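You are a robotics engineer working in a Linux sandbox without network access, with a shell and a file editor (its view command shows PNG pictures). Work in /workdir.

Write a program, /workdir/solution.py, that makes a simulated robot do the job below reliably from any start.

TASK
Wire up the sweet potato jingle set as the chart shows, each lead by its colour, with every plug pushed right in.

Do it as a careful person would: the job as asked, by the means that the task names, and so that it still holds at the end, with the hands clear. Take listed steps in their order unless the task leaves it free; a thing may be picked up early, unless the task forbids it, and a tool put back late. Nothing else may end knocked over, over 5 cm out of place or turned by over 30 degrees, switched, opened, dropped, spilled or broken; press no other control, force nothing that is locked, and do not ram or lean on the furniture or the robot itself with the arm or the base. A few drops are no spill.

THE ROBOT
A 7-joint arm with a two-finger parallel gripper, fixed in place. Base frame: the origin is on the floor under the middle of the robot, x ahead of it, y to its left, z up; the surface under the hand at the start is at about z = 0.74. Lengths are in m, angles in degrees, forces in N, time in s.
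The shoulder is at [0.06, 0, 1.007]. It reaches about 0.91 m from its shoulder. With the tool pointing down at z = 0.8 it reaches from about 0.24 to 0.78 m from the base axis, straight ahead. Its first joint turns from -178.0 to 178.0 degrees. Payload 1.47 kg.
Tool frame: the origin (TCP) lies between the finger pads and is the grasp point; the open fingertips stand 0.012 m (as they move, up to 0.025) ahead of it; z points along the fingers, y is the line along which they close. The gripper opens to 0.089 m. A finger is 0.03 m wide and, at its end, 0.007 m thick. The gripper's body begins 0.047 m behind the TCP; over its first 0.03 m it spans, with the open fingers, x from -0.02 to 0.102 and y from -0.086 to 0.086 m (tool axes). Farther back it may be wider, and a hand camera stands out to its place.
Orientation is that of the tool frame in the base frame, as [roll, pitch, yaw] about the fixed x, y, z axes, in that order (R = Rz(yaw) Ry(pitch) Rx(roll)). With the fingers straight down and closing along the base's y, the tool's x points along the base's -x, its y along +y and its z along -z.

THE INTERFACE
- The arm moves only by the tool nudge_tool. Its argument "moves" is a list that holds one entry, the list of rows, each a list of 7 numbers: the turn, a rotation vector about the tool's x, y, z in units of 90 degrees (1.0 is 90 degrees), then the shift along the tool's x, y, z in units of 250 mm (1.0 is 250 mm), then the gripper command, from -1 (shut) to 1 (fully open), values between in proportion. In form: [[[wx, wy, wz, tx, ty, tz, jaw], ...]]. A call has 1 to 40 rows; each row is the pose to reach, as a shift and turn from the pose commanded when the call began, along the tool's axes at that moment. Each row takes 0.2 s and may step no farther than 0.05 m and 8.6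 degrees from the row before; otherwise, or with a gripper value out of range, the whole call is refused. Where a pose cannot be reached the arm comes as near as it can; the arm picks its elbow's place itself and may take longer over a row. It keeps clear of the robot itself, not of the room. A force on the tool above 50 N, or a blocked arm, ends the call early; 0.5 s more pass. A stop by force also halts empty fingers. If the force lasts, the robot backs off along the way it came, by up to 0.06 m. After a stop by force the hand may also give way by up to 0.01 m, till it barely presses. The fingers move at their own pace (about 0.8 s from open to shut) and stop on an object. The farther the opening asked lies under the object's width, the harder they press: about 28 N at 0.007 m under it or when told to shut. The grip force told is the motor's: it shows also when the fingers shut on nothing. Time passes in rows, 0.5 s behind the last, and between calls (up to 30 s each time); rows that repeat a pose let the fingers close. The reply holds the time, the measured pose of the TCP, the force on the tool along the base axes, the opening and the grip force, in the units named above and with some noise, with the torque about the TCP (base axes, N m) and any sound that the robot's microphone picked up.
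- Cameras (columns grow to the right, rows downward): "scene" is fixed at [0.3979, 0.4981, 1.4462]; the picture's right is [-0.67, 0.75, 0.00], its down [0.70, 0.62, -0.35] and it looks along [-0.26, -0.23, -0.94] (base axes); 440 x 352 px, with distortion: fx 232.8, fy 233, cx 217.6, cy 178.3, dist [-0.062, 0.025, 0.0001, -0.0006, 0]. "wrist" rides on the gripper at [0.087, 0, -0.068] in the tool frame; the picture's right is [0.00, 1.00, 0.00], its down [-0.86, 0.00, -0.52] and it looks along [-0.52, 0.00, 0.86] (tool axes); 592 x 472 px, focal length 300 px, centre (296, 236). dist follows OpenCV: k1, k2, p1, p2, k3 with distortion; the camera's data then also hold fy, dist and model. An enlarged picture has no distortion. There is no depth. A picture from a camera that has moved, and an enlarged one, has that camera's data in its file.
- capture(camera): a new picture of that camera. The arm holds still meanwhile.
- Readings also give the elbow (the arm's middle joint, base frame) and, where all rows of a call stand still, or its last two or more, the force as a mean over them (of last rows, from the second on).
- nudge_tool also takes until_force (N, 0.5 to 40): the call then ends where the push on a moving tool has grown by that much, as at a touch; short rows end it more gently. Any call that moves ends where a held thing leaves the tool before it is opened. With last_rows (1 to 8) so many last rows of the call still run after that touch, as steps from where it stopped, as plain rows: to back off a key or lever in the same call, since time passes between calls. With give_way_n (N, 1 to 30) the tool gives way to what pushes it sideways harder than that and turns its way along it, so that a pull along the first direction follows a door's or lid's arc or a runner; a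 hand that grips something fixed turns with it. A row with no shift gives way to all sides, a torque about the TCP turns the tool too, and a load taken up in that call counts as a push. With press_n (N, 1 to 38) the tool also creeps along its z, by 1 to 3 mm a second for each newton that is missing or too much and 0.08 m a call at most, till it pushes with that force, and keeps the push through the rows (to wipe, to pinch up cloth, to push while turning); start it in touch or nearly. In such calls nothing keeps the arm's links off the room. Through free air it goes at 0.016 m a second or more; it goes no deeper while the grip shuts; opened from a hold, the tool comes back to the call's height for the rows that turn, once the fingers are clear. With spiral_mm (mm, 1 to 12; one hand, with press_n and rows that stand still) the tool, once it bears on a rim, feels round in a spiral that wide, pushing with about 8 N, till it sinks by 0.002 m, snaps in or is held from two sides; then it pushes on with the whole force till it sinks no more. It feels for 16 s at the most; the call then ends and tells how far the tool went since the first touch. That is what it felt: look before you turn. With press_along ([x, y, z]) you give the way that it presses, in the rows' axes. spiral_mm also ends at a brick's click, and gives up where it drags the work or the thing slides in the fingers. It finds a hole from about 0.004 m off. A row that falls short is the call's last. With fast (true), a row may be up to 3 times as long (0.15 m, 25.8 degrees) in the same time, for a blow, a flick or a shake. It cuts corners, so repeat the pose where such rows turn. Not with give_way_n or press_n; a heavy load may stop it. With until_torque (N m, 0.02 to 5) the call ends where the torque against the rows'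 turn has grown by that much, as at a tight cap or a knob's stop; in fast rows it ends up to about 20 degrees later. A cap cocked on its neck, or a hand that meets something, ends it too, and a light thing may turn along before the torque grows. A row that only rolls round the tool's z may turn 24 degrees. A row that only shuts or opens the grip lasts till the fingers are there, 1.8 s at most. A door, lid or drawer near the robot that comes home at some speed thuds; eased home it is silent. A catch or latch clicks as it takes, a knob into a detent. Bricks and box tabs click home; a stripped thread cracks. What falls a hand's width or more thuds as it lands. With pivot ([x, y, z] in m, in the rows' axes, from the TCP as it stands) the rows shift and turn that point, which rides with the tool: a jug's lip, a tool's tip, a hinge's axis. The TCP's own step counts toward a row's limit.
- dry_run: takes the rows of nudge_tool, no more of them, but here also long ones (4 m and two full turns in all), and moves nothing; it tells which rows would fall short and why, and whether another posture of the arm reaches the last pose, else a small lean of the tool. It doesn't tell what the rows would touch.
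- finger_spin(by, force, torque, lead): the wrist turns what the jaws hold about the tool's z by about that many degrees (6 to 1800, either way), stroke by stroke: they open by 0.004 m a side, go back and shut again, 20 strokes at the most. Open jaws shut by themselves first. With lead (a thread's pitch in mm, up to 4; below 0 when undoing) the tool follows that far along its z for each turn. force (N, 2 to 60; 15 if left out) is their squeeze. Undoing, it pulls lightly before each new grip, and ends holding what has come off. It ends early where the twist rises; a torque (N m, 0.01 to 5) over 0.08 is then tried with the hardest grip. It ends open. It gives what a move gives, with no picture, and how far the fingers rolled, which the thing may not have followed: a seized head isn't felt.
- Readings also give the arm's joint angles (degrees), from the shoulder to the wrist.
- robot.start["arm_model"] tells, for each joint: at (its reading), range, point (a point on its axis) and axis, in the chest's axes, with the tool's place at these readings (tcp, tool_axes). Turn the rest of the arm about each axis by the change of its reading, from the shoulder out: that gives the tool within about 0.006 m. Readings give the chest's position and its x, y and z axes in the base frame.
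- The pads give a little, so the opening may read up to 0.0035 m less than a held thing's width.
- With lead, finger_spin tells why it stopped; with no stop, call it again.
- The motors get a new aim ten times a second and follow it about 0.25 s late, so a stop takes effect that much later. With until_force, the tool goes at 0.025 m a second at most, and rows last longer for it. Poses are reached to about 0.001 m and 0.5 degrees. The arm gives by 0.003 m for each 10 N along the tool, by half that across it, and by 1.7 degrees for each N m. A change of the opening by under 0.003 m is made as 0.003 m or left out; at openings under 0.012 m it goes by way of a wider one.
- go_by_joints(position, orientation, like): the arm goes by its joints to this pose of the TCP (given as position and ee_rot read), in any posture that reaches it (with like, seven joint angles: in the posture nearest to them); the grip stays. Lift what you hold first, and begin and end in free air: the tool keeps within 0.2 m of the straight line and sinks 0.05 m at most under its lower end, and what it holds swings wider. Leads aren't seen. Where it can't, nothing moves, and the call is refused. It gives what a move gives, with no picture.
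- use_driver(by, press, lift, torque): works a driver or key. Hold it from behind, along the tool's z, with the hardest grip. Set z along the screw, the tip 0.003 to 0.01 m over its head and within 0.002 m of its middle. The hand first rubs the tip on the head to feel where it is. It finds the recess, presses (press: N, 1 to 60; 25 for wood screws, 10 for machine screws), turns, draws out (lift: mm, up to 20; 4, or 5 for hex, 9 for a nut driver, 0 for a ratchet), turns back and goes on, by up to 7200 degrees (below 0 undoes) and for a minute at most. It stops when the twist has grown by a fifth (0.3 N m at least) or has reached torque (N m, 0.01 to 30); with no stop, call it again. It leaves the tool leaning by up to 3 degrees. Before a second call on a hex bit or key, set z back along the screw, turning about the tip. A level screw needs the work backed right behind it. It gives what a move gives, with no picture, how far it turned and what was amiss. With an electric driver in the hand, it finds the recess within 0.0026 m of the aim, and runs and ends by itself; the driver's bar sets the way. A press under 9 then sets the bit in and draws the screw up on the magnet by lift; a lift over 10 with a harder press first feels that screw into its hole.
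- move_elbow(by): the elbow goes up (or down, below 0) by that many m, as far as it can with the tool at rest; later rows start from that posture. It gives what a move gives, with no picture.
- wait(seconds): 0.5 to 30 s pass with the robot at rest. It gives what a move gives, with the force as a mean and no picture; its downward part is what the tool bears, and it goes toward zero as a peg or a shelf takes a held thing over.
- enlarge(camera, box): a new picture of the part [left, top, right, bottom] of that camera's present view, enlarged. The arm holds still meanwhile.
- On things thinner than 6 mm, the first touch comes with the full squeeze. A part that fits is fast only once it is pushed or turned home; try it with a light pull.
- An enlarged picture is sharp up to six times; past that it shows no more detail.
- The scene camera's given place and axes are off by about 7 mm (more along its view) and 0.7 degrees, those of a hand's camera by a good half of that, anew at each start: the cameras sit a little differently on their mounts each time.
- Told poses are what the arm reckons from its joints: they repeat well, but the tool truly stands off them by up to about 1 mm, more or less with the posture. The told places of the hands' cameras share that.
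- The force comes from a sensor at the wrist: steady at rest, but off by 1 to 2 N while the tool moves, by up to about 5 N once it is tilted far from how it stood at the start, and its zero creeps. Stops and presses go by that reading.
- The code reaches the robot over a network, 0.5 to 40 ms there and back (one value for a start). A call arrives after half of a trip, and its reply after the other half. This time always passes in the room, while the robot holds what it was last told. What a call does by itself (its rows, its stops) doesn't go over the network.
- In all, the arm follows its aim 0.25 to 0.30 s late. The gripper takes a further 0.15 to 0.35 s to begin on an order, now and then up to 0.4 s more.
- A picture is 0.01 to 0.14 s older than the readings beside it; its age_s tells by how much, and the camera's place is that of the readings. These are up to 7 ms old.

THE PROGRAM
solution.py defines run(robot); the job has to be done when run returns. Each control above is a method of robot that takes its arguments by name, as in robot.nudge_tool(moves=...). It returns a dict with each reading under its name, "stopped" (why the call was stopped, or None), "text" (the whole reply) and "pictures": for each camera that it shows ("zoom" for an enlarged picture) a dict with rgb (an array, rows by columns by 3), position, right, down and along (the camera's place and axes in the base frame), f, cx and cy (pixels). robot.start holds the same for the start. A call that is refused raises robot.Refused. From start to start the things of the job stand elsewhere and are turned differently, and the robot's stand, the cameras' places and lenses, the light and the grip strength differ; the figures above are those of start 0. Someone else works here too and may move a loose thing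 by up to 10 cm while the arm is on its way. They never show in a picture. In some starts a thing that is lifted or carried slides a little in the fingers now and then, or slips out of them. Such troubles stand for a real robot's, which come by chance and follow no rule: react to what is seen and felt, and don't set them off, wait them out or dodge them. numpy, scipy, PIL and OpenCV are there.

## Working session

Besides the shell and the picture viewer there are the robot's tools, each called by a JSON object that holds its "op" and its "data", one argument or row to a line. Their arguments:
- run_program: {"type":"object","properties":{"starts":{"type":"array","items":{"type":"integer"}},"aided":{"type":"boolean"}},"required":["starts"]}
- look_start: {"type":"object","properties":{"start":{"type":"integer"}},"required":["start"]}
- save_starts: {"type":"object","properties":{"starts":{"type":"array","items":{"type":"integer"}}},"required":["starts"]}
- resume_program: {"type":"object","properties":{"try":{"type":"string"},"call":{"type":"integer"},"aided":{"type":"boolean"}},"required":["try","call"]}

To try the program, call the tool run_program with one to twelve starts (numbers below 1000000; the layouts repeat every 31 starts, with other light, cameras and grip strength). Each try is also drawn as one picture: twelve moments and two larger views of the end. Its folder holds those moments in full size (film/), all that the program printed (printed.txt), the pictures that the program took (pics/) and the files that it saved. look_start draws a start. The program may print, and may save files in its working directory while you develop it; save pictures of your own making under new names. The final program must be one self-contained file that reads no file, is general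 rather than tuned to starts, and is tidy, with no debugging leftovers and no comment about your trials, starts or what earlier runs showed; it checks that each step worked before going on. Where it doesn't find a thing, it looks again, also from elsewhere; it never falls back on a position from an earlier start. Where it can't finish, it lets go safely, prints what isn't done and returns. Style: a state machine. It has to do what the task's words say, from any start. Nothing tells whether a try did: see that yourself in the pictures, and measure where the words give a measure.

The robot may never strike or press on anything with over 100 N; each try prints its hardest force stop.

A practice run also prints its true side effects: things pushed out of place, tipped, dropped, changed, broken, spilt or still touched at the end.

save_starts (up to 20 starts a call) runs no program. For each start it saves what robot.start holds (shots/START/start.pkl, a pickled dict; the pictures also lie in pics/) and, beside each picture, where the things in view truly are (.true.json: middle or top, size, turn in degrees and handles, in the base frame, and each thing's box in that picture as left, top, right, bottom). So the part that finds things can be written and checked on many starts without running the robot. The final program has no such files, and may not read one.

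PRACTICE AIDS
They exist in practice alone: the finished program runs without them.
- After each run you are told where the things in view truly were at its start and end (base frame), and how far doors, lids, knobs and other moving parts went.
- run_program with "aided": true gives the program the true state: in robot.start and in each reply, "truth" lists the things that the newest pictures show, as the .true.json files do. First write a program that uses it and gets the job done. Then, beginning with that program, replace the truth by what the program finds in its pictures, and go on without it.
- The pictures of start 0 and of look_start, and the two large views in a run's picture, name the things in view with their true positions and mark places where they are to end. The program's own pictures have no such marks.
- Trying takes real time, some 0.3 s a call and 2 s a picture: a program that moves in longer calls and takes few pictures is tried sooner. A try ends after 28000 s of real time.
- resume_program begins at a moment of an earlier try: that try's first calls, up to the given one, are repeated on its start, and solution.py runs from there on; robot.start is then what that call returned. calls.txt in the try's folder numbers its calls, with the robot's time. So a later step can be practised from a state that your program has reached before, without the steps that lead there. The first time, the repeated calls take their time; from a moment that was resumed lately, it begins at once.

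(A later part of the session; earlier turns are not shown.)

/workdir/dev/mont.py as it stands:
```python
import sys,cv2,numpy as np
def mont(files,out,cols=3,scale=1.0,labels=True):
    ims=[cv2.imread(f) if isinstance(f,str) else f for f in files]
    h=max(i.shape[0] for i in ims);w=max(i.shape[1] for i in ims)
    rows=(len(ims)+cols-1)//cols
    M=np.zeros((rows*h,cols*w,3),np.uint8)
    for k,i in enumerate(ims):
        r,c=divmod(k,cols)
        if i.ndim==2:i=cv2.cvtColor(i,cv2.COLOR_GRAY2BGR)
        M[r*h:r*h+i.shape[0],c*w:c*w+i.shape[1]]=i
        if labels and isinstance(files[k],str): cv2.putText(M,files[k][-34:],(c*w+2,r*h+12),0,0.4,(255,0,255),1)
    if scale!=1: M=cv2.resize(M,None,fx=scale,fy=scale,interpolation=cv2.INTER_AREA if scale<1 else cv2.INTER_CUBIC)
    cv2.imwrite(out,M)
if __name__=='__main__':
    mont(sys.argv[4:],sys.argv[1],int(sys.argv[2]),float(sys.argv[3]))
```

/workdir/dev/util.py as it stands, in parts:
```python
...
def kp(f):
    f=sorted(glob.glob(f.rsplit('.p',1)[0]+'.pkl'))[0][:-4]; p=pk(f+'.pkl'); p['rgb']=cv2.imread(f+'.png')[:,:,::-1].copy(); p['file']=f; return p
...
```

```bash
cd /workdir && sed -n 470,720p runs/035_start204/log.txt | cut -c1-190
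```

```text
== enter
  #286 t670/1132 0.0548 0.7467 0.7924 a 45 2 16 F 1 -0 -0 w14.0 q 91 61 -6 57 20 52 -147 until_force=5 
  #287 t672/1135 0.0595 0.7523 0.7926 a 45 2 16 F 4 0 -1 w14.0 q 90 62 -6 55 20 52 -147 until_force=5 stopped in row 7: the force on the tool changed by as much as was asked; the commanded p
! touch [-4.7  0.1 -0.1] [-0.  0. 16.] [ 3.  1. -1.] False
== push
  #288 t673/1137 0.0596 0.7525 0.7929 a 45 2 16 F 2 -0 -1 w14.0 q 90 63 -6 53 19 53 -147 
  #289 t674/1138 0.0601 0.7526 0.7929 a 45 1 16 F -6 -5 2 w14.0 q 90 63 -6 52 19 54 -146 
  #290 t675/1140 0.0606 0.7533 0.7924 a 45 2 16 F -8 -6 2 w14.0 q 90 63 -6 52 19 54 -147 
  #291 t676/1141 0.0617 0.7547 0.7926 a 45 2 16 F -8 -5 1 w14.0 q 90 64 -6 51 19 54 -147 
  #292 t677/1143 0.0636 0.7563 0.7928 a 45 2 16 F -8 -5 2 w14.0 q 90 64 -6 50 19 55 -146  heard: snap
! pushed [ 0.9  0.4 -0.1] [-0. -0. 16.] [-9. -4.  2.] True
  #293 t678/1144 0.0636 0.7561 0.7927 a 45 2 16 F -2 0 -1 w14.0 q 90 64 -6 51 19 54 -147 
== release
  #294 t680/1146 0.0657 0.7568 0.7934 a 45 3 16 F 1 -0 0 w27.9 q 90 63 -6 52 19 53 -147 
  #295 t681/1147 0.0592 0.7499 0.8334 a 45 3 16 F 1 -1 0 w27.9 q 90 58 -6 56 18 55 -146 
   [pic k051_seat_red]
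> seat red [0.0644 0.7653 0.7741] a 45 0.1 16 q1.00 ch [ 1.7 -0.1  0.  31.1 -1.   0.2  0. ]  gap -0.8
== let_go
  #297 t687/1151 0.0072 0.6981 0.9397 a 45 3 16 F 1 -0 0 w27.9 q 97 38 -7 73 16 57 -141 until_force=4 
== choose
  #298 t688/1152 -0.0277 0.6626 1.0612 a 45 3 16 F 1 -0 0 w27.9 q 101 28 -8 68 13 70 -134 
  #299 t692/1155 0.1707 0.3820 1.1495 a -135 -13 0 F -0 -0 1 w27.9 q 79 -23 -1 113 -7 80 34 position=[0.1704666111542311, 0.3823043174027156, 1.1495383766199516] orientation=[180.0, -13.0655
  #300 t694/1156 0.1700 0.3829 1.1495 a -135 -13 -0 F -1 -0 0 w88.8 q 79 -23 0 113 -7 79 34 
   [pic k052_t]
   [pic k053_t]
option red [0.1174 0.4287 0.747 ] -30 s0.87 0.0 0.0 False True
== inspect
  #303 t698/1163 0.1136 0.3959 0.9456 a -98 -29 0 F -1 1 0 w88.8 q 88 -29 -7 160 -9 21 6 
   [pic k054_top_red]
> top red [0.1154 0.4276 0.7469] a -33 -0.0 -0 q0.97 ch [ 0.1 -0.1  0.  -0.   0.  -2.8  0. ]  0.0 0.0
stance player (404.96084841717675, 3.0, 0.0)
== grasp
  #305 t702/1167 0.1103 0.4319 0.8702 a -33 3 0 F -0 0 1 w27.9 q 100 2 -16 132 -3 48 -61 
  #306 t703/1167 0.1102 0.4308 0.8123 a -33 3 0 F -0 0 0 w27.9 q 103 9 -19 134 0 38 -62 
   [pic k055_hov_red]
> hover red [0.1152 0.4265 0.7469] a -33 0.0 0 q1.00 ch [ 0.4 -1.1  0.   0.  -0.   0.   0. ] 
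  #308 t704/1169 0.1094 0.4307 0.7855 a -33 3 -0 F -0 0 0 w27.9 q 102 13 -17 135 2 34 -64 
  #309 t706/1170 0.1103 0.4301 0.7676 a -33 3 -0 F -0 1 0 w27.9 q 101 16 -16 135 4 31 -65 until_force=5 
  #310 t708/1172 0.1103 0.4300 0.7678 a -33 3 0 F -0 1 1 w14.0 q 101 16 -16 136 4 30 -65 
== lift
  #311 t710/1176 0.0932 0.4409 0.7721 a -33 3 0 F 0 0 0 w14.0 q 102 16 -15 134 3 32 -63 until_force=7 
  #312 t711/1180 0.0930 0.4407 0.7926 a -33 3 0 F -0 0 0 w14.0 q 102 13 -16 133 2 35 -62 until_force=7 
  #313 t714/1186 0.0939 0.4411 0.8448 a -33 3 0 F -0 1 0 w14.0 q 102 6 -16 132 -1 44 -60 until_force=7 
== carry
  #314 t719/1201 0.1959 0.5088 0.8444 a 45 3 0 F 0 0 0 w14.0 q 86 18 -11 116 3 44 -152 until_force=7 
  #315 t722/1210 0.2297 0.5425 0.8208 a 45 3 -0 F 0 0 0 w14.0 q 84 28 -12 107 6 44 -155 until_force=7 
  #316 t724/1213 0.2322 0.5461 0.7945 a 45 3 -0 F 0 0 1 w14.0 q 83 31 -11 106 6 41 -156 until_force=7 
== aim
  #317 t725/1214 0.2323 0.5459 0.7947 a 45 3 -0 F 0 0 0 w14.0 q 83 31 -11 106 6 41 -156 
   [pic k056_held_red]
> held red [0.2373 0.5507 0.7739] a 45 0.2 -0 q2.15 ch [ 0.5 -0.   1.   0.9  0.5] 
! ring [11.6  0.  -0. ] [1.3 0.9 0. ]
== enter
  #319 t727/1221 0.2442 0.5575 0.7946 a 45 3 0 F 0 0 0 w14.0 q 81 33 -11 102 7 43 -157 until_force=5 
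  #320 t728/1224 0.2474 0.5617 0.7941 a 45 2 0 F 0 0 0 w14.0 q 81 34 -10 100 7 44 -158 until_force=5 stopped in row 6: the force on the tool changed by as much as was asked; the commanded po
! touch [-7.6  0.2 -0.9] [ 0. -0.  0.] [-0.  0.  0.] False
  #321 t732/1232 0.2513 0.5659 0.7959 a 45 1 -0 F -0 0 1 w14.0 q 80 36 -10 96 7 48 -158 press_n=10 spiral_mm=5 stopped in row 4: it sank and bears again, or is held from two sides; the comma
! spiral [-2.5  0.1  0.2] [ 0. -2. -0.] [-0. -0.  0.] False
== push
  #322 t733/1234 0.2510 0.5651 0.7951 a 45 3 -0 F -6 -1 2 w14.0 q 80 35 -10 99 6 44 -157 
  #323 t734/1236 0.2521 0.5664 0.7948 a 45 3 -0 F -8 -2 4 w14.0 q 80 35 -10 99 6 44 -157  heard: snap
! pushed [-0.7 -0.2  0.1] [-0.  0. -0.] [-8. -3.  4.] True
  #324 t734/1238 0.2522 0.5662 0.7948 a 45 3 0 F -4 -1 3 w14.0 q 80 35 -10 100 6 43 -157 
  #325 t736/1239 0.2522 0.5663 0.7948 a 45 3 -0 F 0 -2 3 w14.0 q 80 35 -10 99 6 44 -157 
== release
  #326 t737/1241 0.2511 0.5666 0.7937 a 45 3 -0 F 0 0 0 w27.9 q 80 35 -10 99 6 44 -157 
  #327 t738/1242 0.2439 0.5590 0.8345 a 45 3 -0 F 0 0 1 w27.9 q 81 29 -10 101 4 47 -156 
   [pic k057_seat_red]
> seat red [0.2564 0.5704 0.774 ] a 45 0.0 -1 q1.00 ch [-0.3 -0.1  0.  36.3 -0.3  0.2  0.1]  gap 1.5
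== let_go
  #329 t744/1246 0.1954 0.5104 0.9400 a 45 3 -0 F 0 1 0 w27.9 q 83 11 -8 109 0 58 -149 until_force=4 
== choose
== review
  #330 t753/1251 0.4577 0.2910 0.8981 a 112 7 -14 F 1 -0 0 w27.9 q 56 0 -21 134 6 30 100 
  #331 t755/1253 0.5175 0.2420 0.8898 a 45 19 -0 F 0 1 1 w27.9 q 51 5 -25 131 17 27 148 
  #332 t756/1253 0.5163 0.2416 0.8672 a 45 19 -0 F 1 1 0 w27.9 q 51 8 -23 132 21 24 144 
   [pic k058_seat_yellow]
> seat yellow [0.5503 0.2748 0.774 ] a 44 -0.1 -0 q1.00 ch [ -1.5   0.1  -0.  -41.8   0.   -0.2   0.1]  gap 2.5
== reseat
  #334 t757/1255 0.5161 0.2409 0.9405 a 45 19 0 F 1 1 0 w27.9 q 51 -1 -25 128 10 35 153 
  #335 t758/1256 0.4900 0.2153 0.9396 a 45 18 -0 F 0 1 0 w27.9 q 50 -7 -25 134 5 35 156 
  #336 t760/1257 0.5330 0.2573 0.8375 a 45 18 0 F 0 1 0 w27.9 q 51 16 -23 127 30 23 139 
  #337 t761/1258 0.5388 0.2639 0.8150 a 45 18 -0 F 0 1 1 w27.9 q 50 20 -21 125 33 21 138 
  #338 t764/1259 0.5393 0.2645 0.7976 a 45 18 0 F 1 1 0 w27.9 q 48 23 -18 125 36 19 134 until_force=5 
  #339 t765/1262 0.5396 0.2642 0.7977 a 45 18 0 F 0 -1 1 w14.0 q 48 23 -18 125 36 19 134 
== push
  #340 t766/1263 0.5397 0.2645 0.7980 a 45 18 0 F -5 1 4 w14.0 q 48 23 -19 124 35 20 135 
  #341 t767/1265 0.5400 0.2649 0.7977 a 45 18 -0 F -10 2 7 w14.0 q 48 23 -18 124 36 19 134 
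  #342 t768/1267 0.5404 0.2649 0.7978 a 45 18 0 F -16 2 10 w14.0 q 48 23 -19 124 36 20 135 
  #343 t769/1268 0.5405 0.2650 0.7978 a 45 18 0 F -20 2 10 w14.0 q 48 23 -19 124 35 20 135 
  #344 t770/1269 0.5405 0.2651 0.7979 a 45 18 0 F -22 2 9 w14.0 q 48 23 -19 124 35 20 135 
  #345 t771/1271 0.5404 0.2652 0.7979 a 45 18 -0 F -26 2 8 w14.0 q 49 23 -19 124 35 20 136 
  #346 t772/1272 0.5404 0.2652 0.7979 a 45 17 -0 F -28 3 5 w14.0 q 49 23 -19 124 35 20 136 
  #347 t773/1274 0.5406 0.2650 0.7979 a 45 17 0 F -29 2 2 w14.0 q 48 23 -19 124 35 20 135 
  #348 t774/1275 0.5406 0.2652 0.7979 a 45 18 0 F -31 2 -2 w14.0 q 48 23 -19 124 36 20 135 
  #349 t775/1277 0.5406 0.2652 0.7980 a 45 18 0 F -31 1 -4 w14.0 q 48 23 -19 124 35 20 135 
  #350 t776/1278 0.5407 0.2653 0.7981 a 45 17 0 F -29 -0 -6 w14.0 q 48 23 -19 124 35 20 135 
  #351 t777/1280 0.5407 0.2653 0.7982 a 45 18 -0 F -29 -1 -6 w14.0 q 48 23 -19 124 35 20 135 
  #352 t778/1282 0.5407 0.2652 0.7980 a 45 18 0 F 1 -0 0 w14.0 q 48 23 -18 124 36 20 135 stopped in row 2: the arm was blocked; the commanded pose is now the measured one
  #353 t779/1284 0.5407 0.2653 0.7982 a 45 17 0 F -4 -0 1 w14.0 q 48 23 -19 124 35 20 135 
  #354 t780/1285 0.5407 0.2653 0.7980 a 45 18 -0 F -8 1 0 w14.0 q 48 23 -19 124 35 20 135 
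  #355 t781/1287 0.5407 0.2654 0.7982 a 45 17 -0 F -11 1 -1 w14.0 q 49 23 -19 124 35 20 135 
! pushed [-1.  -0.  -1.8] [ 0. -0. -0.] [-11.   0.  -1.] False
  #356 t782/1288 0.5405 0.2654 0.7981 a 45 18 -0 F -3 -1 -5 w14.0 q 49 23 -19 124 35 19 135 
  #357 t783/1290 0.5407 0.2652 0.7982 a 45 18 0 F -1 -1 -13 w14.0 q 48 23 -18 124 36 19 134 
== withdraw
  #358 t785/1293 0.5245 0.2491 0.8076 a 45 19 -0 F 1 1 1 w0.0 q 47 18 -18 130 38 17 131 stopped in row 6: the held thing left the tool; the commanded pose is now the measured one
== put_down
== let_go
  #359 t787/1296 0.5246 0.2490 0.8075 a 45 19 0 F 1 1 1 w14.0 q 47 18 -18 130 38 17 131 
  #360 t793/1299 0.4894 0.2143 0.9404 a 45 19 -0 F 1 1 1 w14.0 q 50 -8 -25 136 6 33 155 until_force=4 
== choose
  #361 t794/1300 0.4543 0.1797 1.0602 a 45 19 -0 F 0 1 1 w14.0 q 47 -25 -22 130 -3 55 161 
  #362 t798/1302 0.1703 0.3823 1.1497 a -135 -13 -0 F -0 -0 1 w14.0 q 80 -23 -2 113 -8 80 34 position=[0.1704666111542311, 0.3823043174027156, 1.1495383766199516] orientation=[180.0, -13.065
  #363 t799/1303 0.1712 0.3826 1.1494 a -135 -13 -0 F -1 -1 0 w88.8 q 80 -23 -1 113 -8 79 35 
   [pic k059_t]
   [pic k060_t]
option yellow [0.5659 0.2637 0.747 ] 50 s0.64 0.0 49.0 False False
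== unplug
  #366 t809/1313 0.3008 0.4028 0.9400 a 44 3 16 F 1 0 0 w27.9 q -38 -26 83 123 47 66 157 
  #367 t810/1314 0.3003 0.4036 1.0604 a 44 3 16 F 1 0 0 w27.9 q -32 -26 69 109 41 83 164 
  #368 t812/1315 0.3013 0.4032 1.0593 a 44 3 16 F 1 0 0 w27.9 q -6 -11 53 110 26 74 175 position=[0.30122736965262054, 0.40382238172613383, 1.06] orientation=[163.97916849409913, 2.883684875
  #369 t813/1316 0.3005 0.4052 0.9411 a 44 3 16 F 1 -0 1 w27.9 q -6 -3 58 125 23 53 175 
  #370 t815/1317 0.3523 0.4536 0.8333 a 44 3 16 F 1 -0 0 w27.9 q -80 -32 127 113 53 54 152 
  #371 t816/1318 0.3580 0.4604 0.8114 a 44 3 16 F 1 -0 0 w27.9 q -83 -36 129 111 56 54 150 
  #372 t818/1319 0.3584 0.4607 0.7942 a 44 3 16 F 1 0 0 w27.9 q -84 -38 131 111 59 53 149 until_force=5 
  #373 t820/1322 0.3583 0.4607 0.7942 a 44 3 16 F 1 0 0 w14.0 q -84 -38 131 111 59 53 149 
  #374 t823/1328 0.3387 0.4408 0.7931 a 44 3 16 F 1 0 0 w14.0 q -79 -34 128 118 58 50 148  heard: pop
   [pic k061_held_yellow]
> held yellow [0.3386 0.4485 0.7734] a 45 0.1 16 q2.05 ch [-1.  -0.   1.   0.6  0.5] 
  #376 t824/1332 0.3388 0.4404 0.8132 a 44 3 16 F 1 0 0 w14.0 q -78 -31 127 118 55 51 150 until_force=7 
  #377 t828/1342 0.3022 0.4037 0.8454 a 44 3 16 F 1 0 0 w14.0 q -65 -17 117 130 44 46 157 until_force=7 
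== hoist
  #378 t841/1383 0.2154 0.4217 1.1329 a 90 0 -0 F -1 -4 -4 w14.0 q -67 6 140 95 -4 90 163 until_force=7 stopped in row 16: the force on the tool changed by as much as was asked; the commande
== lay_out
  #379 t844/1389 0.2116 0.4233 1.0539 a 90 0 0 F 0 0 0 w14.0 q -65 8 138 109 -5 77 165 
  #380 t859/1427 0.4157 0.2039 0.8436 a 90 0 0 F 0 0 0 w14.0 q -72 0 101 139 0 41 120 until_force=7 
  #381 t860/1429 0.4159 0.2039 0.8437 a 90 0 0 F 0 0 0 w14.0 q -72 0 101 139 0 41 120 until_force=20 
  #382 t861/1430 0.4158 0.2039 0.8448 a 90 0 0 F 0 0 0 w14.0 q -72 1 101 139 -1 41 121 until_force=7 
  #383 t865/1440 0.4157 0.2031 0.7702 a 90 0 0 F 1 0 1 w14.0 q -92 -20 125 140 33 32 96 until_force=8 
== let_go
  #384 t867/1443 0.4156 0.2032 0.7702 a 90 0 0 F 0 0 1 w27.9 q -92 -20 125 140 33 32 96 
  #385 t874/1450 0.4156 0.2042 0.9404 a 90 0 0 F 0 0 0 w27.9 q -84 21 118 131 -21 61 137 until_force=4 
== choose
  #386 t875/1451 0.4146 0.2055 1.0594 a 90 0 0 F 1 0 0 w27.9 q -85 26 127 115 -20 81 138 
  #387 t879/1453 0.1702 0.3822 1.1497 a -135 -13 0 F -0 -1 0 w27.9 q 79 -23 -1 113 -8 80 34 position=[0.1704666111542311, 0.3823043174027156, 1.1495383766199516] orientation=[180.0, -13.0655
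  #388 t881/1454 0.1710 0.3824 1.1492 a -135 -13 -0 F -0 -1 1 w88.4 q 79 -23 -1 113 -7 79 34 
   [pic k062_t]
   [pic k063_t]
option yellow [0.4459 0.2052 0.747 ] 70 s0.80 0.0 40.0 True True
option yellow [0.5659 0.2622 0.747 ] 40 s0.64 0.0 35.0 False False
rank yellow 0 0
== inspect
  #391 t887/1461 0.4163 0.1895 0.9455 a -152 -29 -0 F 0 -1 1 w88.4 q 55 -31 -30 158 -34 24 24 
   [pic k064_top_yellow]
> top yellow [0.4436 0.2063 0.7469] a 73 -0.0 0 q1.00 ch [-0.1  0.3  0.   0.   0.   2.9  0.2]  0.0 0.0
stance lantern (45.14805078034432, 18.0, 0.0)
== grasp
  #393 t892/1465 0.4408 0.1950 0.8700 a 73 18 -0 F 1 0 0 w28.3 q 50 -6 -27 145 21 31 113 
  #394 t893/1466 0.4403 0.1937 0.8150 a 73 18 -0 F 1 0 0 w28.3 q 52 3 -27 146 38 24 98 
   [pic k065_hov_yellow]
> hover yellow [0.4427 0.2069 0.7469] a 73 -0.0 -0 q1.00 ch [ 0.3  1.  -0.  -0.   0.   0.1  0. ] 
  #396 t894/1467 0.4392 0.1961 0.7889 a 73 18 -0 F 1 0 0 w28.3 q 51 8 -24 145 48 22 90 
  #397 t896/1469 0.4393 0.1955 0.7696 a 73 18 -0 F 1 0 0 w28.3 q 53 13 -26 143 58 21 82 until_force=5 
  #398 t898/1471 0.4393 0.1954 0.7696 a 73 18 0 F 1 0 0 w14.0 q 53 13 -26 143 58 21 82 
== lift
  #399 t900/1473 0.4326 0.1761 0.7747 a 73 18 -0 F 1 0 0 w14.0 q 52 10 -27 146 56 21 81 until_force=7 
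  #400 t901/1476 0.4327 0.1759 0.7945 a 73 18 0 F 1 0 0 w14.0 q 53 5 -29 147 47 22 88 until_force=7 
  #401 t904/1482 0.4329 0.1766 0.8452 a 73 18 -0 F 1 0 0 w14.0 q 52 -5 -30 148 26 27 106 until_force=7 
== hoist
  #402 t922/1529 0.2196 0.4174 1.1303 a 90 0 0 F -1 -3 -4 w14.0 q 60 -5 9 96 1 89 159 until_force=7 stopped in row 23: the force on the tool changed by as much as was asked; the commanded po
== lay_out
  #403 t924/1535 0.2190 0.4166 1.0525 a 90 0 0 F 0 0 0 w14.0 q 59 -7 10 110 1 76 158 
  #404 t938/1571 0.4172 0.2053 0.8444 a 90 0 0 F 1 0 0 w14.0 q 40 0 -10 139 0 41 120 until_force=7 
  #405 t939/1572 0.4168 0.2056 0.8444 a 90 0 0 F 1 0 0 w14.0 q 40 0 -10 139 0 41 120 until_force=20 
  #406 t940/1573 0.4166 0.2059 0.8457 a 90 -0 -0 F 0 0 0 w14.0 q 40 0 -10 139 -1 41 121 until_force=7 
  #407 t944/1583 0.4170 0.2055 0.7756 a 90 -0 -0 F 0 1 2 w14.0 q 43 10 -12 141 4 29 118 until_force=8 stopped in row 19: the force on the tool changed by as much as was asked; the commanded 
== let_go
  #408 t946/1588 0.4171 0.2055 0.7756 a 90 -0 -0 F 0 0 1 w27.9 q 43 10 -12 141 4 29 118 
  #409 t953/1595 0.4169 0.2053 0.9402 a 90 -0 -0 F 1 0 0 w27.9 q 42 -10 -12 132 -3 58 122 until_force=4 
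== choose
  #410 t955/1596 0.4174 0.2049 1.0597 a 90 -0 -0 F 1 -0 0 w27.9 q 41 -13 -10 116 -3 78 122 
  #411 t957/1598 0.1701 0.3820 1.1491 a -135 -13 0 F -0 -1 1 w27.9 q 79 -23 -1 113 -8 79 34 position=[0.1704666111542311, 0.3823043174027156, 1.1495383766199516] orientation=[180.0, -13.0655
  #412 t959/1598 0.1711 0.3830 1.1501 a -135 -13 -0 F -1 -1 0 w88.8 q 79 -23 -1 113 -8 79 34 
   [pic k066_t]
   [pic k067_t]
option yellow [0.4354 0.1992 0.747 ] 90 s0.89 0.0 11.0 True True
option yellow [0.5659 0.2637 0.747 ] 40 s0.65 0.0 30.0 False False
rank yellow 0 0
== inspect
  #415 t965/1606 0.4063 0.1837 0.9456 a -152 -29 -0 F 0 -2 1 w88.8 q 54 -34 -30 159 -36 26 25 
   [pic k068_top_yellow]
> top yellow [0.4335 0.1988 0.7469] a 95 -0.0 -0 q1.00 ch [-0.6 -1.   0.  -0.   0.  -4.8  0.1]  0.0 0.0
stance lantern (45.14805078034432, 18.0, 0.0)
== grasp
  #417 t970/1610 0.4349 0.1853 0.8702 a 95 18 0 F 1 -0 0 w27.6 q 58 -5 -38 141 22 41 88 
  #418 t972/1611 0.4343 0.1862 1.0602 a 95 18 -0 F 1 -0 0 w27.6 q 57 -20 -34 121 6 70 107 
  #419 t973/1612 0.4345 0.1872 1.0603 a 95 18 -0 F 1 -0 0 w27.6 q 30 -16 -11 121 15 71 100 position=[0.43459091252566817, 0.18671714804642076, 1.06] orientation=[180.0, 18.0, -84.78140156139
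  #420 t975/1613 0.4336 0.1859 0.8147 a 96 18 0 F 1 -0 0 w27.6 q 30 4 -9 142 34 34 77 
   [pic k069_hov_yellow]
> hover yellow [0.4325 0.1981 0.7469] a 95 -0.0 -0 q1.00 ch [-0.6  1.   0.  -0.   0.  -0.1  0.1] 
  #422 t976/1615 0.4338 0.1859 0.7883 a 95 18 -0 F 1 -0 1 w27.6 q 30 8 -8 142 39 30 73 
  #423 t979/1616 0.4340 0.1864 0.7706 a 95 18 -0 F 1 -1 0 w27.6 q 30 12 -7 142 43 28 70 until_force=5 
  #424 t981/1618 0.4341 0.1864 0.7707 a 95 18 0 F 1 -1 0 w14.0 q 30 12 -7 141 42 28 70 
== lift
  #425 t982/1621 0.4354 0.1662 0.7759 a 95 18 0 F 1 -0 0 w14.0 q 28 10 -9 142 41 30 68 until_force=7 
  #426 t984/1624 0.4356 0.1664 0.7961 a 95 18 0 F 1 -1 0 w14.0 q 28 6 -10 143 37 32 72 until_force=7 
  #427 t986/1629 0.4355 0.1661 0.8442 a 95 18 0 F 1 -1 0 w14.0 q 28 -1 -10 142 28 39 80 until_force=7 
== hoist
  #428 t1005/1677 0.2137 0.4198 1.1338 a 95 -0 -0 F -1 -4 -4 w14.0 q 42 -5 26 95 2 90 153 until_force=7 stopped in row 23: the force on the tool changed by as much as was asked; the commande
== lay_out
  #429 t1007/1683 0.2122 0.4193 1.0570 a 95 0 -0 F 1 -0 0 w14.0 q 41 -8 27 110 3 77 152 
  #430 t1022/1721 0.4159 0.2050 0.8434 a 95 -0 0 F 1 -0 0 w14.0 q 24 0 6 139 0 40 115 until_force=7 
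  #431 t1023/1722 0.4158 0.2053 0.8436 a 95 -0 0 F 1 -0 0 w14.0 q 24 0 6 139 0 40 115 until_force=20 
  #432 t1024/1723 0.4171 0.2051 0.8447 a 95 0 -0 F 1 -0 0 w14.0 q 24 0 6 139 0 41 115 until_force=7 
  #433 t1028/1734 0.4168 0.2053 0.7767 a 95 -0 0 F 1 -0 1 w14.0 q 24 10 6 141 -2 29 116 until_force=8 stopped in row 19: the force on the tool changed by as much as was asked; the commanded 
== let_go
  #434 t1030/1737 0.4168 0.2053 0.7767 a 95 -0 0 F 1 -0 0 w27.9 q 24 10 6 141 -2 29 116 
  #435 t1037/1742 0.4163 0.2048 0.9404 a 95 0 -0 F 1 -0 0 w27.9 q 23 -10 6 132 1 58 114 until_force=4 
== choose
  #436 t1038/1743 0.4162 0.2041 1.0593 a 95 0 -0 F 1 -0 0 w27.9 q 22 -14 7 116 2 78 113 
  #437 t1040/1744 0.1705 0.3823 1.1498 a -135 -13 0 F -1 -1 0 w27.9 q 79 -23 -1 113 -8 79 34 position=[0.1704666111542311, 0.3823043174027156, 1.1495383766199516] orientation=[180.0, -13.065
  #438 t1042/1745 0.1705 0.3824 1.1490 a -135 -13 0 F -0 -1 0 w88.8 q 79 -23 -1 113 -8 79 34 
   [pic k070_t]
   [pic k071_t]
option yellow [0.4309 0.2067 0.747 ] 90 s0.84 0.0 26.0 True True
option yellow [0.5659 0.2637 0.747 ] 40 s0.65 0.0 34.0 False False
rank yellow 0 0
== inspect
  #441 t1048/1752 0.4018 0.1908 0.9452 a -151 -29 0 F 0 -1 1 w88.8 q 55 -34 -29 160 -35 25 24 
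   [pic k072_top_yellow]
> top yellow [0.4284 0.2067 0.7469] a 95 -0.0 -0 q1.00 ch [-0.2 -0.5  0.  -0.   0.  -4.7  0.1]  0.0 0.0
stance lantern (45.14805078034432, 18.0, 0.0)
== grasp
  #443 t1052/1755 0.4296 0.1952 0.8705 a 95 18 -0 F 1 -1 0 w27.6 q 58 -5 -37 141 23 40 89 
  #444 t1053/1756 0.4303 0.1955 1.0601 a 95 18 -0 F 1 -1 0 w27.6 q 57 -20 -33 122 7 69 108 
  #445 t1055/1757 0.4298 0.1948 1.0601 a 95 18 -0 F 1 -1 0 w27.6 q 30 -17 -10 121 16 71 101 position=[0.42954201852539153, 0.19457690891741752, 1.06] orientation=[180.0, 18.0, -84.7460070144
  #446 t1057/1758 0.4280 0.1928 0.8149 a 95 18 -0 F 1 -1 0 w27.6 q 31 4 -9 143 34 33 78 
   [pic k073_hov_yellow]
> hover yellow [0.4276 0.2061 0.7469] a 95 -0.0 -0 q1.00 ch [-0.5  0.8  0.  -0.   0.  -0.1  0.1] 
  #448 t1058/1760 0.4298 0.1949 0.7889 a 95 18 -0 F 1 -0 0 w27.6 q 31 8 -8 142 39 30 74 
  #449 t1060/1761 0.4287 0.1935 0.7698 a 95 18 0 F 1 -1 0 w27.6 q 31 11 -6 142 43 27 70 until_force=5 
  #450 t1063/1764 0.4287 0.1935 0.7698 a 95 18 0 F 1 -1 1 w14.0 q 31 11 -6 142 43 27 70 
== lift
  #451 t1064/1766 0.4306 0.1735 0.7747 a 95 18 0 F 1 -0 0 w14.0 q 29 10 -8 143 42 28 69 until_force=7 
  #452 t1065/1769 0.4299 0.1735 0.7946 a 95 18 0 F 1 -0 0 w14.0 q 29 6 -9 144 38 31 73 until_force=7 
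  #453 t1068/1775 0.4318 0.1727 0.8455 a 95 18 0 F 1 -1 0 w14.0 q 29 -2 -10 143 28 38 81 until_force=7 
== hoist
  #454 t1087/1825 0.2149 0.4200 1.1353 a 95 0 0 F -1 -3 -3 w14.0 q 43 -5 25 94 2 90 153 until_force=7 stopped in row 23: the force on the tool changed by as much as was asked; the commanded 
== lay_out
  #455 t1088/1830 0.2135 0.4200 1.0568 a 95 0 0 F 0 -0 0 w14.0 q 42 -7 26 109 4 77 152 
```

```bash
cd /workdir && python3 dev/ev.py -a runs/035_start204 | head -12; ls runs/035_start204 | grep png | tr '\n' ' '
```

```text
## runs/035_start204
k011 yellow top1.00 0/0 lant hov1.00 h1.95:1.2 ringNone T-6.8/-0N P0.3/-11N* seat1.00:-0.8
k017 yellow top1.00 0/0 play hov1.00 h2.00:0.2 ring[0.8 -0.7] T-6.9/-1N P0.8/-15N* seat1.00:-0.8
k023 green top1.00 0/0 sens hov1.00 h2.06:1.5 ring[-0.2 0.2] T-4.1/-0N P1.2/-11N* seat1.00:-1.2
k029 green top1.00 0/0 play hov1.00 h2.14:0.5 ring[1.1 0.5] T-8.9/1N P-0.5/-12N* seat1.00:2.2
k035 blue top1.00 0/0 spea hov1.00 h1.74:0.8 ring[-0.1 -0.5] T-9.6/0N P0.2/-13N* seat1.00:-0.4
k041 blue top1.00 0/0 play hov1.00 h1.83:0.5 ring[1.2 -0.1] T-6.9/3N P-0.5/-8N* seat1.00:0.0
k047 red top1.00 0/0 batt hov1.00 h2.03:0.8 ring[-1.1 0.1] T-4.7/3N P0.9/-9N* seat1.00:-0.8
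k053 red top.97 0/0 play hov1.00 h2.15:0.5 ring[1.3 0.9] T-7.6/-0N S-2.5/-0N P-0.7/-8N* seat1.00:1.5
REVIEW seat1.00:2.5 RESEAT P-1./-11N WITHDRAW DROP#358 PUT_DOWN
k060 UNPLUG h2.05:-1. DRAG#378 LAY_OUT
k063 yellow top1.00 0/0 lant hov1.00 DRAG#402 LAY_OUT
film.png k001_u.png k002_u.png k003_u.png k004_battery.png k005_sensor.png k006_player.png k007_speaker.png k008_lantern.png k009_chart.png k010_t.png k011_t.png k012_top_yellow.png k013_hov_yellow.png k014_held_yellow.png k015_seat_yellow.png k016_t.png k017_t.png k018_top_yellow.png k019_hov_yellow.png k020_held_yellow.png k021_seat_yellow.png k022_t.png k023_t.png k024_top_green.png k025_hov_green.png k026_held_green.png k027_seat_green.png k028_t.png k029_t.png k030_top_green.png k031_hov_green.png k032_held_green.png k033_seat_green.png k034_t.png k035_t.png k036_top_blue.png k037_hov_blue.png k038_held_blue.png k039_seat_blue.png k040_t.png k041_t.png k042_top_blue.png k043_hov_blue.png k044_held_blue.png k045_seat_blue.png k046_t.png k047_t.png k048_top_red.png k049_hov_red.png k050_held_red.png k051_seat_red.png k052_t.png k053_t.png k054_top_red.png k055_hov_red.png k056_held_red.png k057_seat_red.png k058_seat_yellow.png k059_t.png k060_t.png k061_held_yellow.png k062_t.png k063_t.png k064_top_yellow.png k065_hov_yellow.png k066_t.png k067_t.png k068_top_yellow.png k069_hov_yellow.png k070_t.png k071_t.png k072_top_yellow.png k073_hov_yellow.png k074_t.png k075_t.png k076_top_yellow.png k077_hov_yellow.png k078_t.png k079_t.png k080_top_yellow.png k081_hov_yellow.png k082_t.png k083_t.png k084_top_yellow.png k085_hov_yellow.png k086_t.png k087_t.png k088_top_yellow.png k089_hov_yellow.png k090_t.png k091_t.png k092_tug_yellow.png k093_t.png k094_t.png k095_tug_yellow.png k096_t.png k097_t.png k098_tug_yellow.png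 k099_t.png k100_t.png k101_tug_yellow.png k102_t.png k103_t.png k104_tug_yellow.png k105_t.png k106_t.png k107_tug_yellow.png k108_t.png k109_t.png k110_top_yellow.png k111_hov_yellow.png k112_held_yellow.png k113_seat_yellow.png k114_t.png k115_t.png k116_top_yellow.png k117_t.png k118_t.png k119_held_yellow.png k120_held_yellow.png k121_seat_yellow.png k122_t.png k123_t.png k124_held_yellow.png k125_held_yellow.png k126_seat_yellow.png k127_t.png k128_t.png k129_top_yellow.png k130_t.png k131_t.png k132_held_yellow.png k133_held_yellow.png k134_seat_yellow.png k135_t.png k136_t.png k137_top_yellow.png k138_seat_yellow.png k139_seat_blue.png k140_seat_yellow.png k141_seat_blue.png k142_seat_green.png k143_seat_red.png k144_seat_green.png k145_seat_red.png 
```

```bash
cd /workdir && cat > dev/gaps.py <<'EOF'
import sys,re,numpy as np
rows=[]
for d in sys.argv[1:]:
    first={}; rev=False
    for l in open(d+"/log.txt"):
        if l.startswith("== review"): rev=True
        elif l.startswith("== ") : rev=False
        m=re.match(r"> seat (\w+) \[(.*?)\].* q([\d.]+).*gap (-?[\d.]+)",l)
        if m:
            p=np.array(m[2].split(),float); key=None
            for k in first:
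                if k[0]==m[1] and np.hypot(k[1]-p[0],k[2]-p[1])<0.02: key=k
            if not rev:
                if key: del first[key]
                first[(m[1],p[0],p[1])]=float(m[4])
            elif key: rows.append((d,m[1],first[key],float(m[4]),float(m[3])))
a=np.array([r[2:] for r in rows])
print(len(a)); 
for n,v in (("release",a[:,0]),("review",a[:,1]),("diff",a[:,1]-a[:,0]),("q",a[:,2])): print(n,np.percentile(v,[0,1,5,50,95,99,100]).round(2))
for r in sorted(rows,key=lambda r:r[2]-r[3])[:10]: print(r)
EOF
python3 dev/gaps.py runs/03[2-5]_*; cat src/40_plugs.py | sed -n 60,182p; python3 dev/mont.py /tmp/m.png 2 0.8 runs/035_start204/k015_seat_yellow.png runs/035_start204/k058_seat_yellow.png
```

```text
273
release [-4.1  -3.4  -1.9   0.    1.34  2.23  2.6 ]
review [-4.8  -3.98 -1.5   0.2   1.5   2.28  2.7 ]
diff [-1.9  -1.31 -0.74  0.3   1.24  1.8   3.3 ]
q [0.   0.79 0.92 1.   1.   1.   1.  ]
('runs/035_start204', 'yellow', -0.8, 2.5, 1.0)
('runs/034_start148', 'red', -0.6, 1.3, 1.0)
('runs/035_start204', 'yellow', -0.8, 1.0, 0.0)
('runs/035_start213', 'blue', -0.2, 1.6, 0.92)
('runs/035_start204', 'red', -0.8, 0.9, 1.0)
('runs/032_start183', 'red', -1.0, 0.7, 1.0)
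('runs/034_start175', 'blue', -1.3, 0.3, 1.0)
('runs/035_start223', 'green', -1.1, 0.4, 1.0)
('runs/034_start174', 'yellow', -1.0, 0.4, 1.0)
('runs/034_start100', 'blue', -0.8, 0.5, 1.0)

        for direction in np.concatenate([np.eye(3), -np.eye(3)]):
            if abs(direction @ eye) > 0.93 * np.linalg.norm(eye):
                continue
            middles = corners * (direction == 0)
            middle = max(middles, key=lambda m: ((m - middles) @ outward(m, direction)).min())
            side = outward(middle, direction)
            edges += [(middle + direction * core * share + side * BODY_ROUND, direction, side)
                      for share in np.linspace(-1, 1, 7)]
            if direction[0]:
                edges += [([x, 0, 0] + side * sleeve_radius(x), direction, side)
                          for x in np.linspace(SLEEVE_END + 0.001, -0.017, 4)]
        aside = outward(0.0, np.eye(3)[0])
        ahead = -outward(0.0, aside)
        for angle in (20, 45, 135, 155, 170, -170, -155, -135, -45, -20):
            side = way(angle)[:2] @ [ahead, aside]
            edges.append((corners[np.argmax(corners @ side)] + side * BODY_ROUND, outward(0.0, side), side))
        edges = np.array(edges) @ self.axes.T
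        edges[:, 0] += self.centre
        beside = edges[:, 0] + edges[:, 2] * 0.0008
        sight = (beside - camera) / np.linalg.norm(beside - camera, axis=1, keepdims=True)
        clear = self.distance(beside[:, None] + sight[:, None] * np.linspace(-0.03, 0.03, 31)[:, None])
        return edges[clear.min(1) > 0.0003]


def sleeve_radius(x):
    return np.interp(x, [SLEEVE_END - 0.002, SLEEVE_END, -BODY_HALF[0]], [0.002, 0.00275, 0.0042])


def spot_plugs(plan, image, colour):
    """Plugs that lie on the table in a plan of one colour, the clearest first."""
    best, headings = np.zeros_like(image), np.zeros_like(image)
    for heading in range(0, 360, 10):
        ahead, left = plan.offsets(0.034, heading)
        aside = np.abs(left)
        body = mean_under(image, (np.abs(ahead) < 0.0135) & (aside < 0.007))
        flanks = mean_under(image, (np.abs(ahead + 0.004) < 0.017) & (np.abs(aside - 0.011) < 0.003))
        nose = mean_under(image, (np.abs(ahead - 0.02) < 0.004) & (aside < 0.005))
        sleeve = mean_under(image, (np.abs(ahead + 0.023) < 0.007) & (aside < 0.002))
        score = body ** 2 * (1 - 0.7 * flanks) * (1 - 0.8 * nose) * (0.5 + 0.5 * sleeve)
        headings[score > best] = heading
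        best = np.maximum(best, score)
    plugs = []
    while best.max() > 0.16 and len(plugs) < 4:
        centre = plan.best(best) + UP * LYING_Z
        plugs.append(Plug(colour, centre, frame(headings.ravel()[np.argmax(best)])))
        plugs[-1].score = best.max()  #dev
        best *= plugs[-1].distance(plan.points + UP * LYING_Z) > 0.004
    return plugs


def fit_plug(view, guess, spread):
    """The plug fitted to its outline in the view, and the share of that outline that was found."""
    change, spread = np.zeros(7), np.r_[spread, 0.1]
    for reach in (0.005, 0.003, 0.0015, 0.001):
        plug = guess.changed(change)
        edges = plug.outline(view.position)
        pixels = max(2.0, round(reach * view.f / np.linalg.norm(plug.centre - view.position)))
        uv, normals, found = edge_offsets(view, view.map(plug.colour), edges, pixels)
        across = np.cross(view.rays(uv + normals[:, ::-1] * [-1, 1]), view.rays(uv))
        across /= np.linalg.norm(across, axis=1, keepdims=True)
        marks = (edges[found, 0] - plug.centre) @ plug.axes

        def gaps(trial):
            moved = guess.changed(trial)
            return ((moved.centre + marks @ moved.axes.T - view.position) * across).sum(1) * 1e3 + trial[6]

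        change = least_squares(lambda trial: np.r_[gaps(trial) / (250 * reach), trial / spread], change,
                               loss="soft_l1", max_nfev=15).x
    fit_plug.dbg = change, 0  #dev
    return guess.changed(change), (np.abs(gaps(change)) < 0.5).sum() / len(edges)


def fit_lying(view, guess):
    """A plug that rests on the table, flat or tipped or rolled by its cable, and how well it fits."""
    level = Plug(guess.colour, guess.centre, frame(guess.heading))
    flat, fits = fit_plug(view, level.resting(), FLAT_SPREAD), []
    if flat[1] > 0.9:
        return flat
    for roll, tip in grid((-15, 15), (-10, 5, 20)):
        plug, _ = fit_plug(view, level.changed(np.array([0, 0, 0, roll, tip, 0])).resting(), TIPPED_SPREAD)
        fits.append(fit_plug(view, plug.resting(), TIPPED_SPREAD))
    tipped = max(fits, key=lambda fit: fit[1])
    return tipped if tipped[1] > flat[1] + 0.1 else flat


def fit_seated(view, guess):
    """A plug in a socket, rolled as guessed or with an edge on top, and how well it fits."""
    fits = [fit_plug(view, guess.changed(np.array([0, 0, 0, roll, 0, 0])), SEATED_SPREAD) for roll in (0, 45)]
    return fits[1] if fits[1][1] > fits[0][1] + 0.1 else fits[0]


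def fit_held(view, guess):
    """A plug between the fingers, slid and tipped till its ends match the view, and how well they do."""
    ahead = np.cross(guess.axes[:, 1], view.position - guess.centre)
    ahead /= np.linalg.norm(ahead)
    changes = grid(np.arange(-9, 9.1, 0.25), np.arange(-30, 31, 1.5))
    axes = guess.axes @ Rotation.from_euler("y", changes[:, 1:], degrees=True).as_matrix()

    def edge(x, asides, z, beyond, outward):
        marks = grid([x], np.r_[asides, np.negative(asides)], [z]) * 1e-3
        points = guess.centre + changes[:, :1, None] * guess.axes[:, 0] * 1e-3 + marks @ axes.transpose(0, 2, 1)
        inner, outer = (np.mean([view.look_up(guess.colour, points + ahead * (beyond + side * step) * 1e-3, 0.0)
                                 for step in (0.2, 0.5, 1.0)], (0, 2)) for side in (-outward, outward))
        return np.maximum(inner - outer, 0.0)

    (length, _, height), radius = (BODY_HALF - BODY_ROUND) * 1e3, BODY_ROUND * 1e3
    nose, rear = edge(length, (1, 3), height, radius, 1), edge(-length, (4.0, 4.5), -height, -radius, -1)
    sleeve = edge(SLEEVE_END * 1e3, np.arange(1.6, 3.2, 0.25), 0.0, -0.9, -2)
    unchanged = (changes[:, 1] == 0) * np.where(np.abs(changes[:, 0]) < 1.6, 0.8, 0.3)
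    score = nose * (rear / 2 + 2 * sleeve + unchanged)
    slide, tip = changes[np.argmax(score)]
    fit_plug.dbg = np.r_[slide, -tip, np.array([nose, rear, sleeve])[:, np.argmax(score)]], 0  #dev
    return guess.changed(np.array([slide, 0, 0, 0, tip, 0])), score.max()


def cable_offset(view, piece):
    """How far to the side of where it was thought to be a piece of cable lies, or None where it doesn't show."""
    aside = np.arange(-0.012, 0.0121, 0.0005)
    points = grid(np.arange(-0.012, 0.004, 0.001), aside, [TABLE_Z + CABLE_RADIUS - LYING_Z]) @ piece.axes.T
    profile = view.look_up(piece.colour, piece.centre + points, 0.0).reshape(-1, len(aside)).mean(0)
    profile = ndimage.gaussian_filter1d(profile, 3.0, mode="constant") * (1 - 20 * np.abs(aside))
    return piece.axes[:, 1] * aside[np.argmax(profile)] if profile.max() > 0.2 else None
```

View /tmp/m.png

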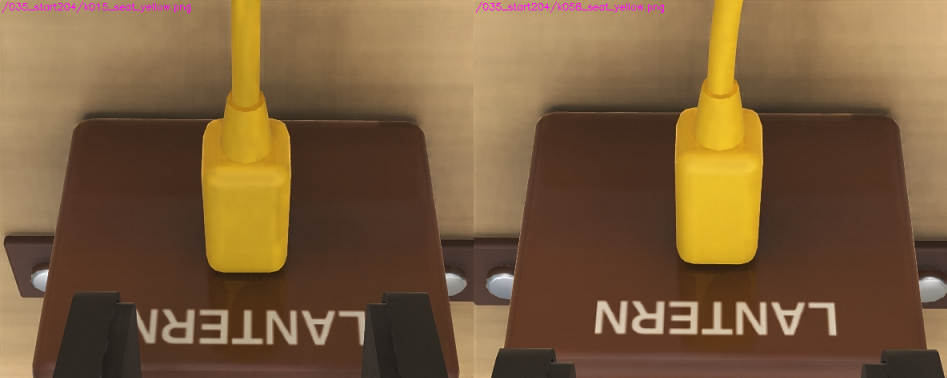

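```bash
cd /workdir && cat dev/util.py; grep -n -B4 -A3 "k015_seat" runs/035_start204/log.txt | cut -c1-200; grep -n -A3 -B3 "k138_seat" runs/035_start204/log.txt | cut -c1-200; sed -n 330,336p runs/035_start204/calls.txt | cut -c1-300
```

```text
import glob,pickle,json,os,sys,numpy as np,cv2
sys.path.insert(0,'/workdir/dev')
from mont import mont
np.set_printoptions(precision=2,suppress=True,linewidth=200)
def lib(g,upto=99):
    for f in sorted(glob.glob('/workdir/src/[0-9]*.py')):
        if int(os.path.basename(f)[:2])<=upto: exec(compile(open(f).read(),f,'exec'),g)
def pk(f): return pickle.load(open(f,'rb'))
def pic(f):
    f=f.rsplit('.',1)[0]; p=json.load(open(f+'.json')); p['rgb']=cv2.imread(f+'.png')[:,:,::-1].copy(); return p
def kp(f):
    f=sorted(glob.glob(f.rsplit('.p',1)[0]+'.pkl'))[0][:-4]; p=pk(f+'.pkl'); p['rgb']=cv2.imread(f+'.png')[:,:,::-1].copy(); p['file']=f; return p
def note(*a): pass
def keep(*a,**k): pass
def bgr(v,k=1): return np.clip(v.rgb[:,:,::-1]*k,0,255).astype(np.uint8).copy()
110-  #75 t169/258 0.5430 0.2672 0.7967 a 45 18 -0 F -0 -2 -3 w14.0 q 47 24 -17 124 35 19 135 
111-== release
112-  #76 t171/260 0.5430 0.2672 0.7967 a 45 18 -0 F 0 1 -0 w27.9 q 47 24 -18 124 35 19 135 
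113-  #77 t172/261 0.5351 0.2618 0.8393 a 45 18 -0 F 1 1 0 w27.9 q 51 16 -22 126 28 23 140 
114:   [pic k015_seat_yellow]
115-> seat yellow [0.5522 0.2775 0.774 ] a 45 0.1 -0 q1.00 ch [ 0.6  0.7 -0.  27.2 -0.2  1.  -0. ]  gap -0.8
116-== let_go
117-  #79 t178/265 0.4894 0.2159 0.9394 a 45 18 -0 F 1 1 -0 w27.9 q 52 -8 -27 135 5 34 156 until_force=4 
1307-== review
1308-  #841 t2213/3875 0.5169 0.2422 0.8710 a 45 19 0 F -0 1 -0 w88.8 q 47 8 -20 132 21 24 145 
1309-  #842 t2214/3876 0.5160 0.2413 0.8671 a 45 19 0 F -0 1 0 w88.8 q 47 8 -20 132 21 24 144 
1310:   [pic k138_seat_yellow]
1311-> seat yellow [0.5526 0.2769 0.774 ] a 45 -0.1 -0 q1.00 ch [ 0.4 -0.2  0.  -0.7  0.1  0.1 -0.1]  gap -1.1
1312-  #844 t2216/3878 0.5152 0.2408 0.9694 a 45 19 -0 F -0 1 -0 w88.8 q 47 -3 -21 126 8 39 156 
1313-  #845 t2224/3882 0.4320 0.3273 0.9710 a -21 9 16 F -1 0 0 w88.8 q 75 -8 -33 130 -8 38 -113 
330 752.7 s nudge_tool
331 755.2 s nudge_tool
332 756.2 s nudge_tool
333 756.2 s enlarge
334 757.4 s nudge_tool
335 758.4 s nudge_tool
336 760.1 s nudge_tool
```

```bash
cd /workdir && cat > /tmp/a.py <<'EOF'
import sys; sys.path.insert(0,'dev')
from util import *
np.set_printoptions(precision=4)
for n in ("k015_seat_yellow","k058_seat_yellow","k138_seat_yellow"):
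    p=kp(f"runs/035_start204/{n}.png")
    print(n,{k:(np.round(v,4) if not isinstance(v,(str,dict)) else v) for k,v in p.items() if k not in("rgb","file")})
EOF
python3 /tmp/a.py; python3 dev/mont.py /tmp/m.png 2 1 runs/035_start204/k058_seat_yellow.png runs/035_start204/k138_seat_yellow.png
```

```text
Traceback (most recent call last):
  File "/tmp/a.py", line 6, in <module>
    print(n,{k:(np.round(v,4) if not isinstance(v,(str,dict)) else v) for k,v in p.items() if k not in("rgb","file")})
                ~~~~~~~~^^^^^
TypeError: unsupported operand type(s) for *: 'NoneType' and 'float'
```

View /tmp/m.png

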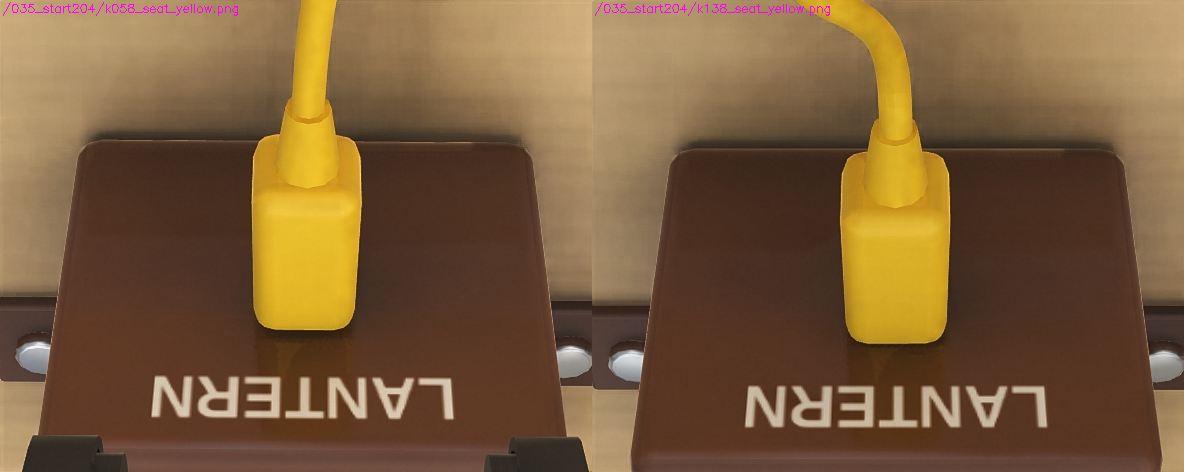

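```bash
cd /workdir && cat > /tmp/a.py <<'EOF'
import sys; sys.path.insert(0,'dev')
from util import *
np.set_printoptions(precision=4)
for n in ("k015_seat_yellow","k058_seat_yellow","k138_seat_yellow"):
    p=kp(f"runs/035_start204/{n}.png")
    print(n,{k:v for k,v in p.items() if k not in("rgb","file")})
EOF
python3 /tmp/a.py
```

```text
k015_seat_yellow {'position': array([0.4626, 0.1883, 0.8755]), 'right': array([-0.7114,  0.7028, -0.0039]), 'down': array([0.454 , 0.4638, 0.7607]), 'along': array([ 0.5364,  0.5395, -0.6491]), 'f': 1201.1, 'cx': 312.0, 'cy': 196.0, 'age_s': 0.125, 'truth': None, 'width': 0.0279, 'mouth': array([0.5617, 0.2865, 0.774 ]), 'heading': 45.148050780344334, 'roll': np.float64(0.0), 'mount': array([ 0.9299, -1.2022, -1.4612,  0.3345, -0.3729, -0.1133]), 'gain': array([0.9474, 0.9066, 0.8249])}
k058_seat_yellow {'position': array([0.4436, 0.1678, 0.9025]), 'right': array([-0.7109,  0.7033, -0.0036]), 'down': array([0.4505, 0.4592, 0.7656]), 'along': array([ 0.5401,  0.5427, -0.6433]), 'f': 1493.8, 'cx': 303.5, 'cy': 226.1, 'age_s': 0.139, 'truth': None, 'width': 0.0279, 'mouth': array([0.5617, 0.2865, 0.774 ]), 'heading': 45.148050780344334, 'roll': np.float64(0.0), 'mount': array([ 0.9299, -1.2022, -1.4612,  0.3345, -0.3729, -0.1133]), 'gain': array([0.9474, 0.9066, 0.8249])}
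k138_seat_yellow {'position': array([0.4434, 0.1675, 0.9022]), 'right': array([-0.7098,  0.7044,  0.0043]), 'down': array([0.4535, 0.4524, 0.7679]), 'along': array([ 0.539 ,  0.547 , -0.6405]), 'f': 1491.9, 'cx': 308.4, 'cy': 228.5, 'age_s': 0.14, 'truth': None, 'width': 0.0888, 'mouth': array([0.5615, 0.2861, 0.774 ]), 'heading': 45.148050780344334, 'roll': np.float64(0.0), 'mount': array([ 0.9299, -1.2022, -1.4612,  0.3345, -0.3729, -0.1133]), 'gain': array([0.9474, 0.9066, 0.8249])}
```

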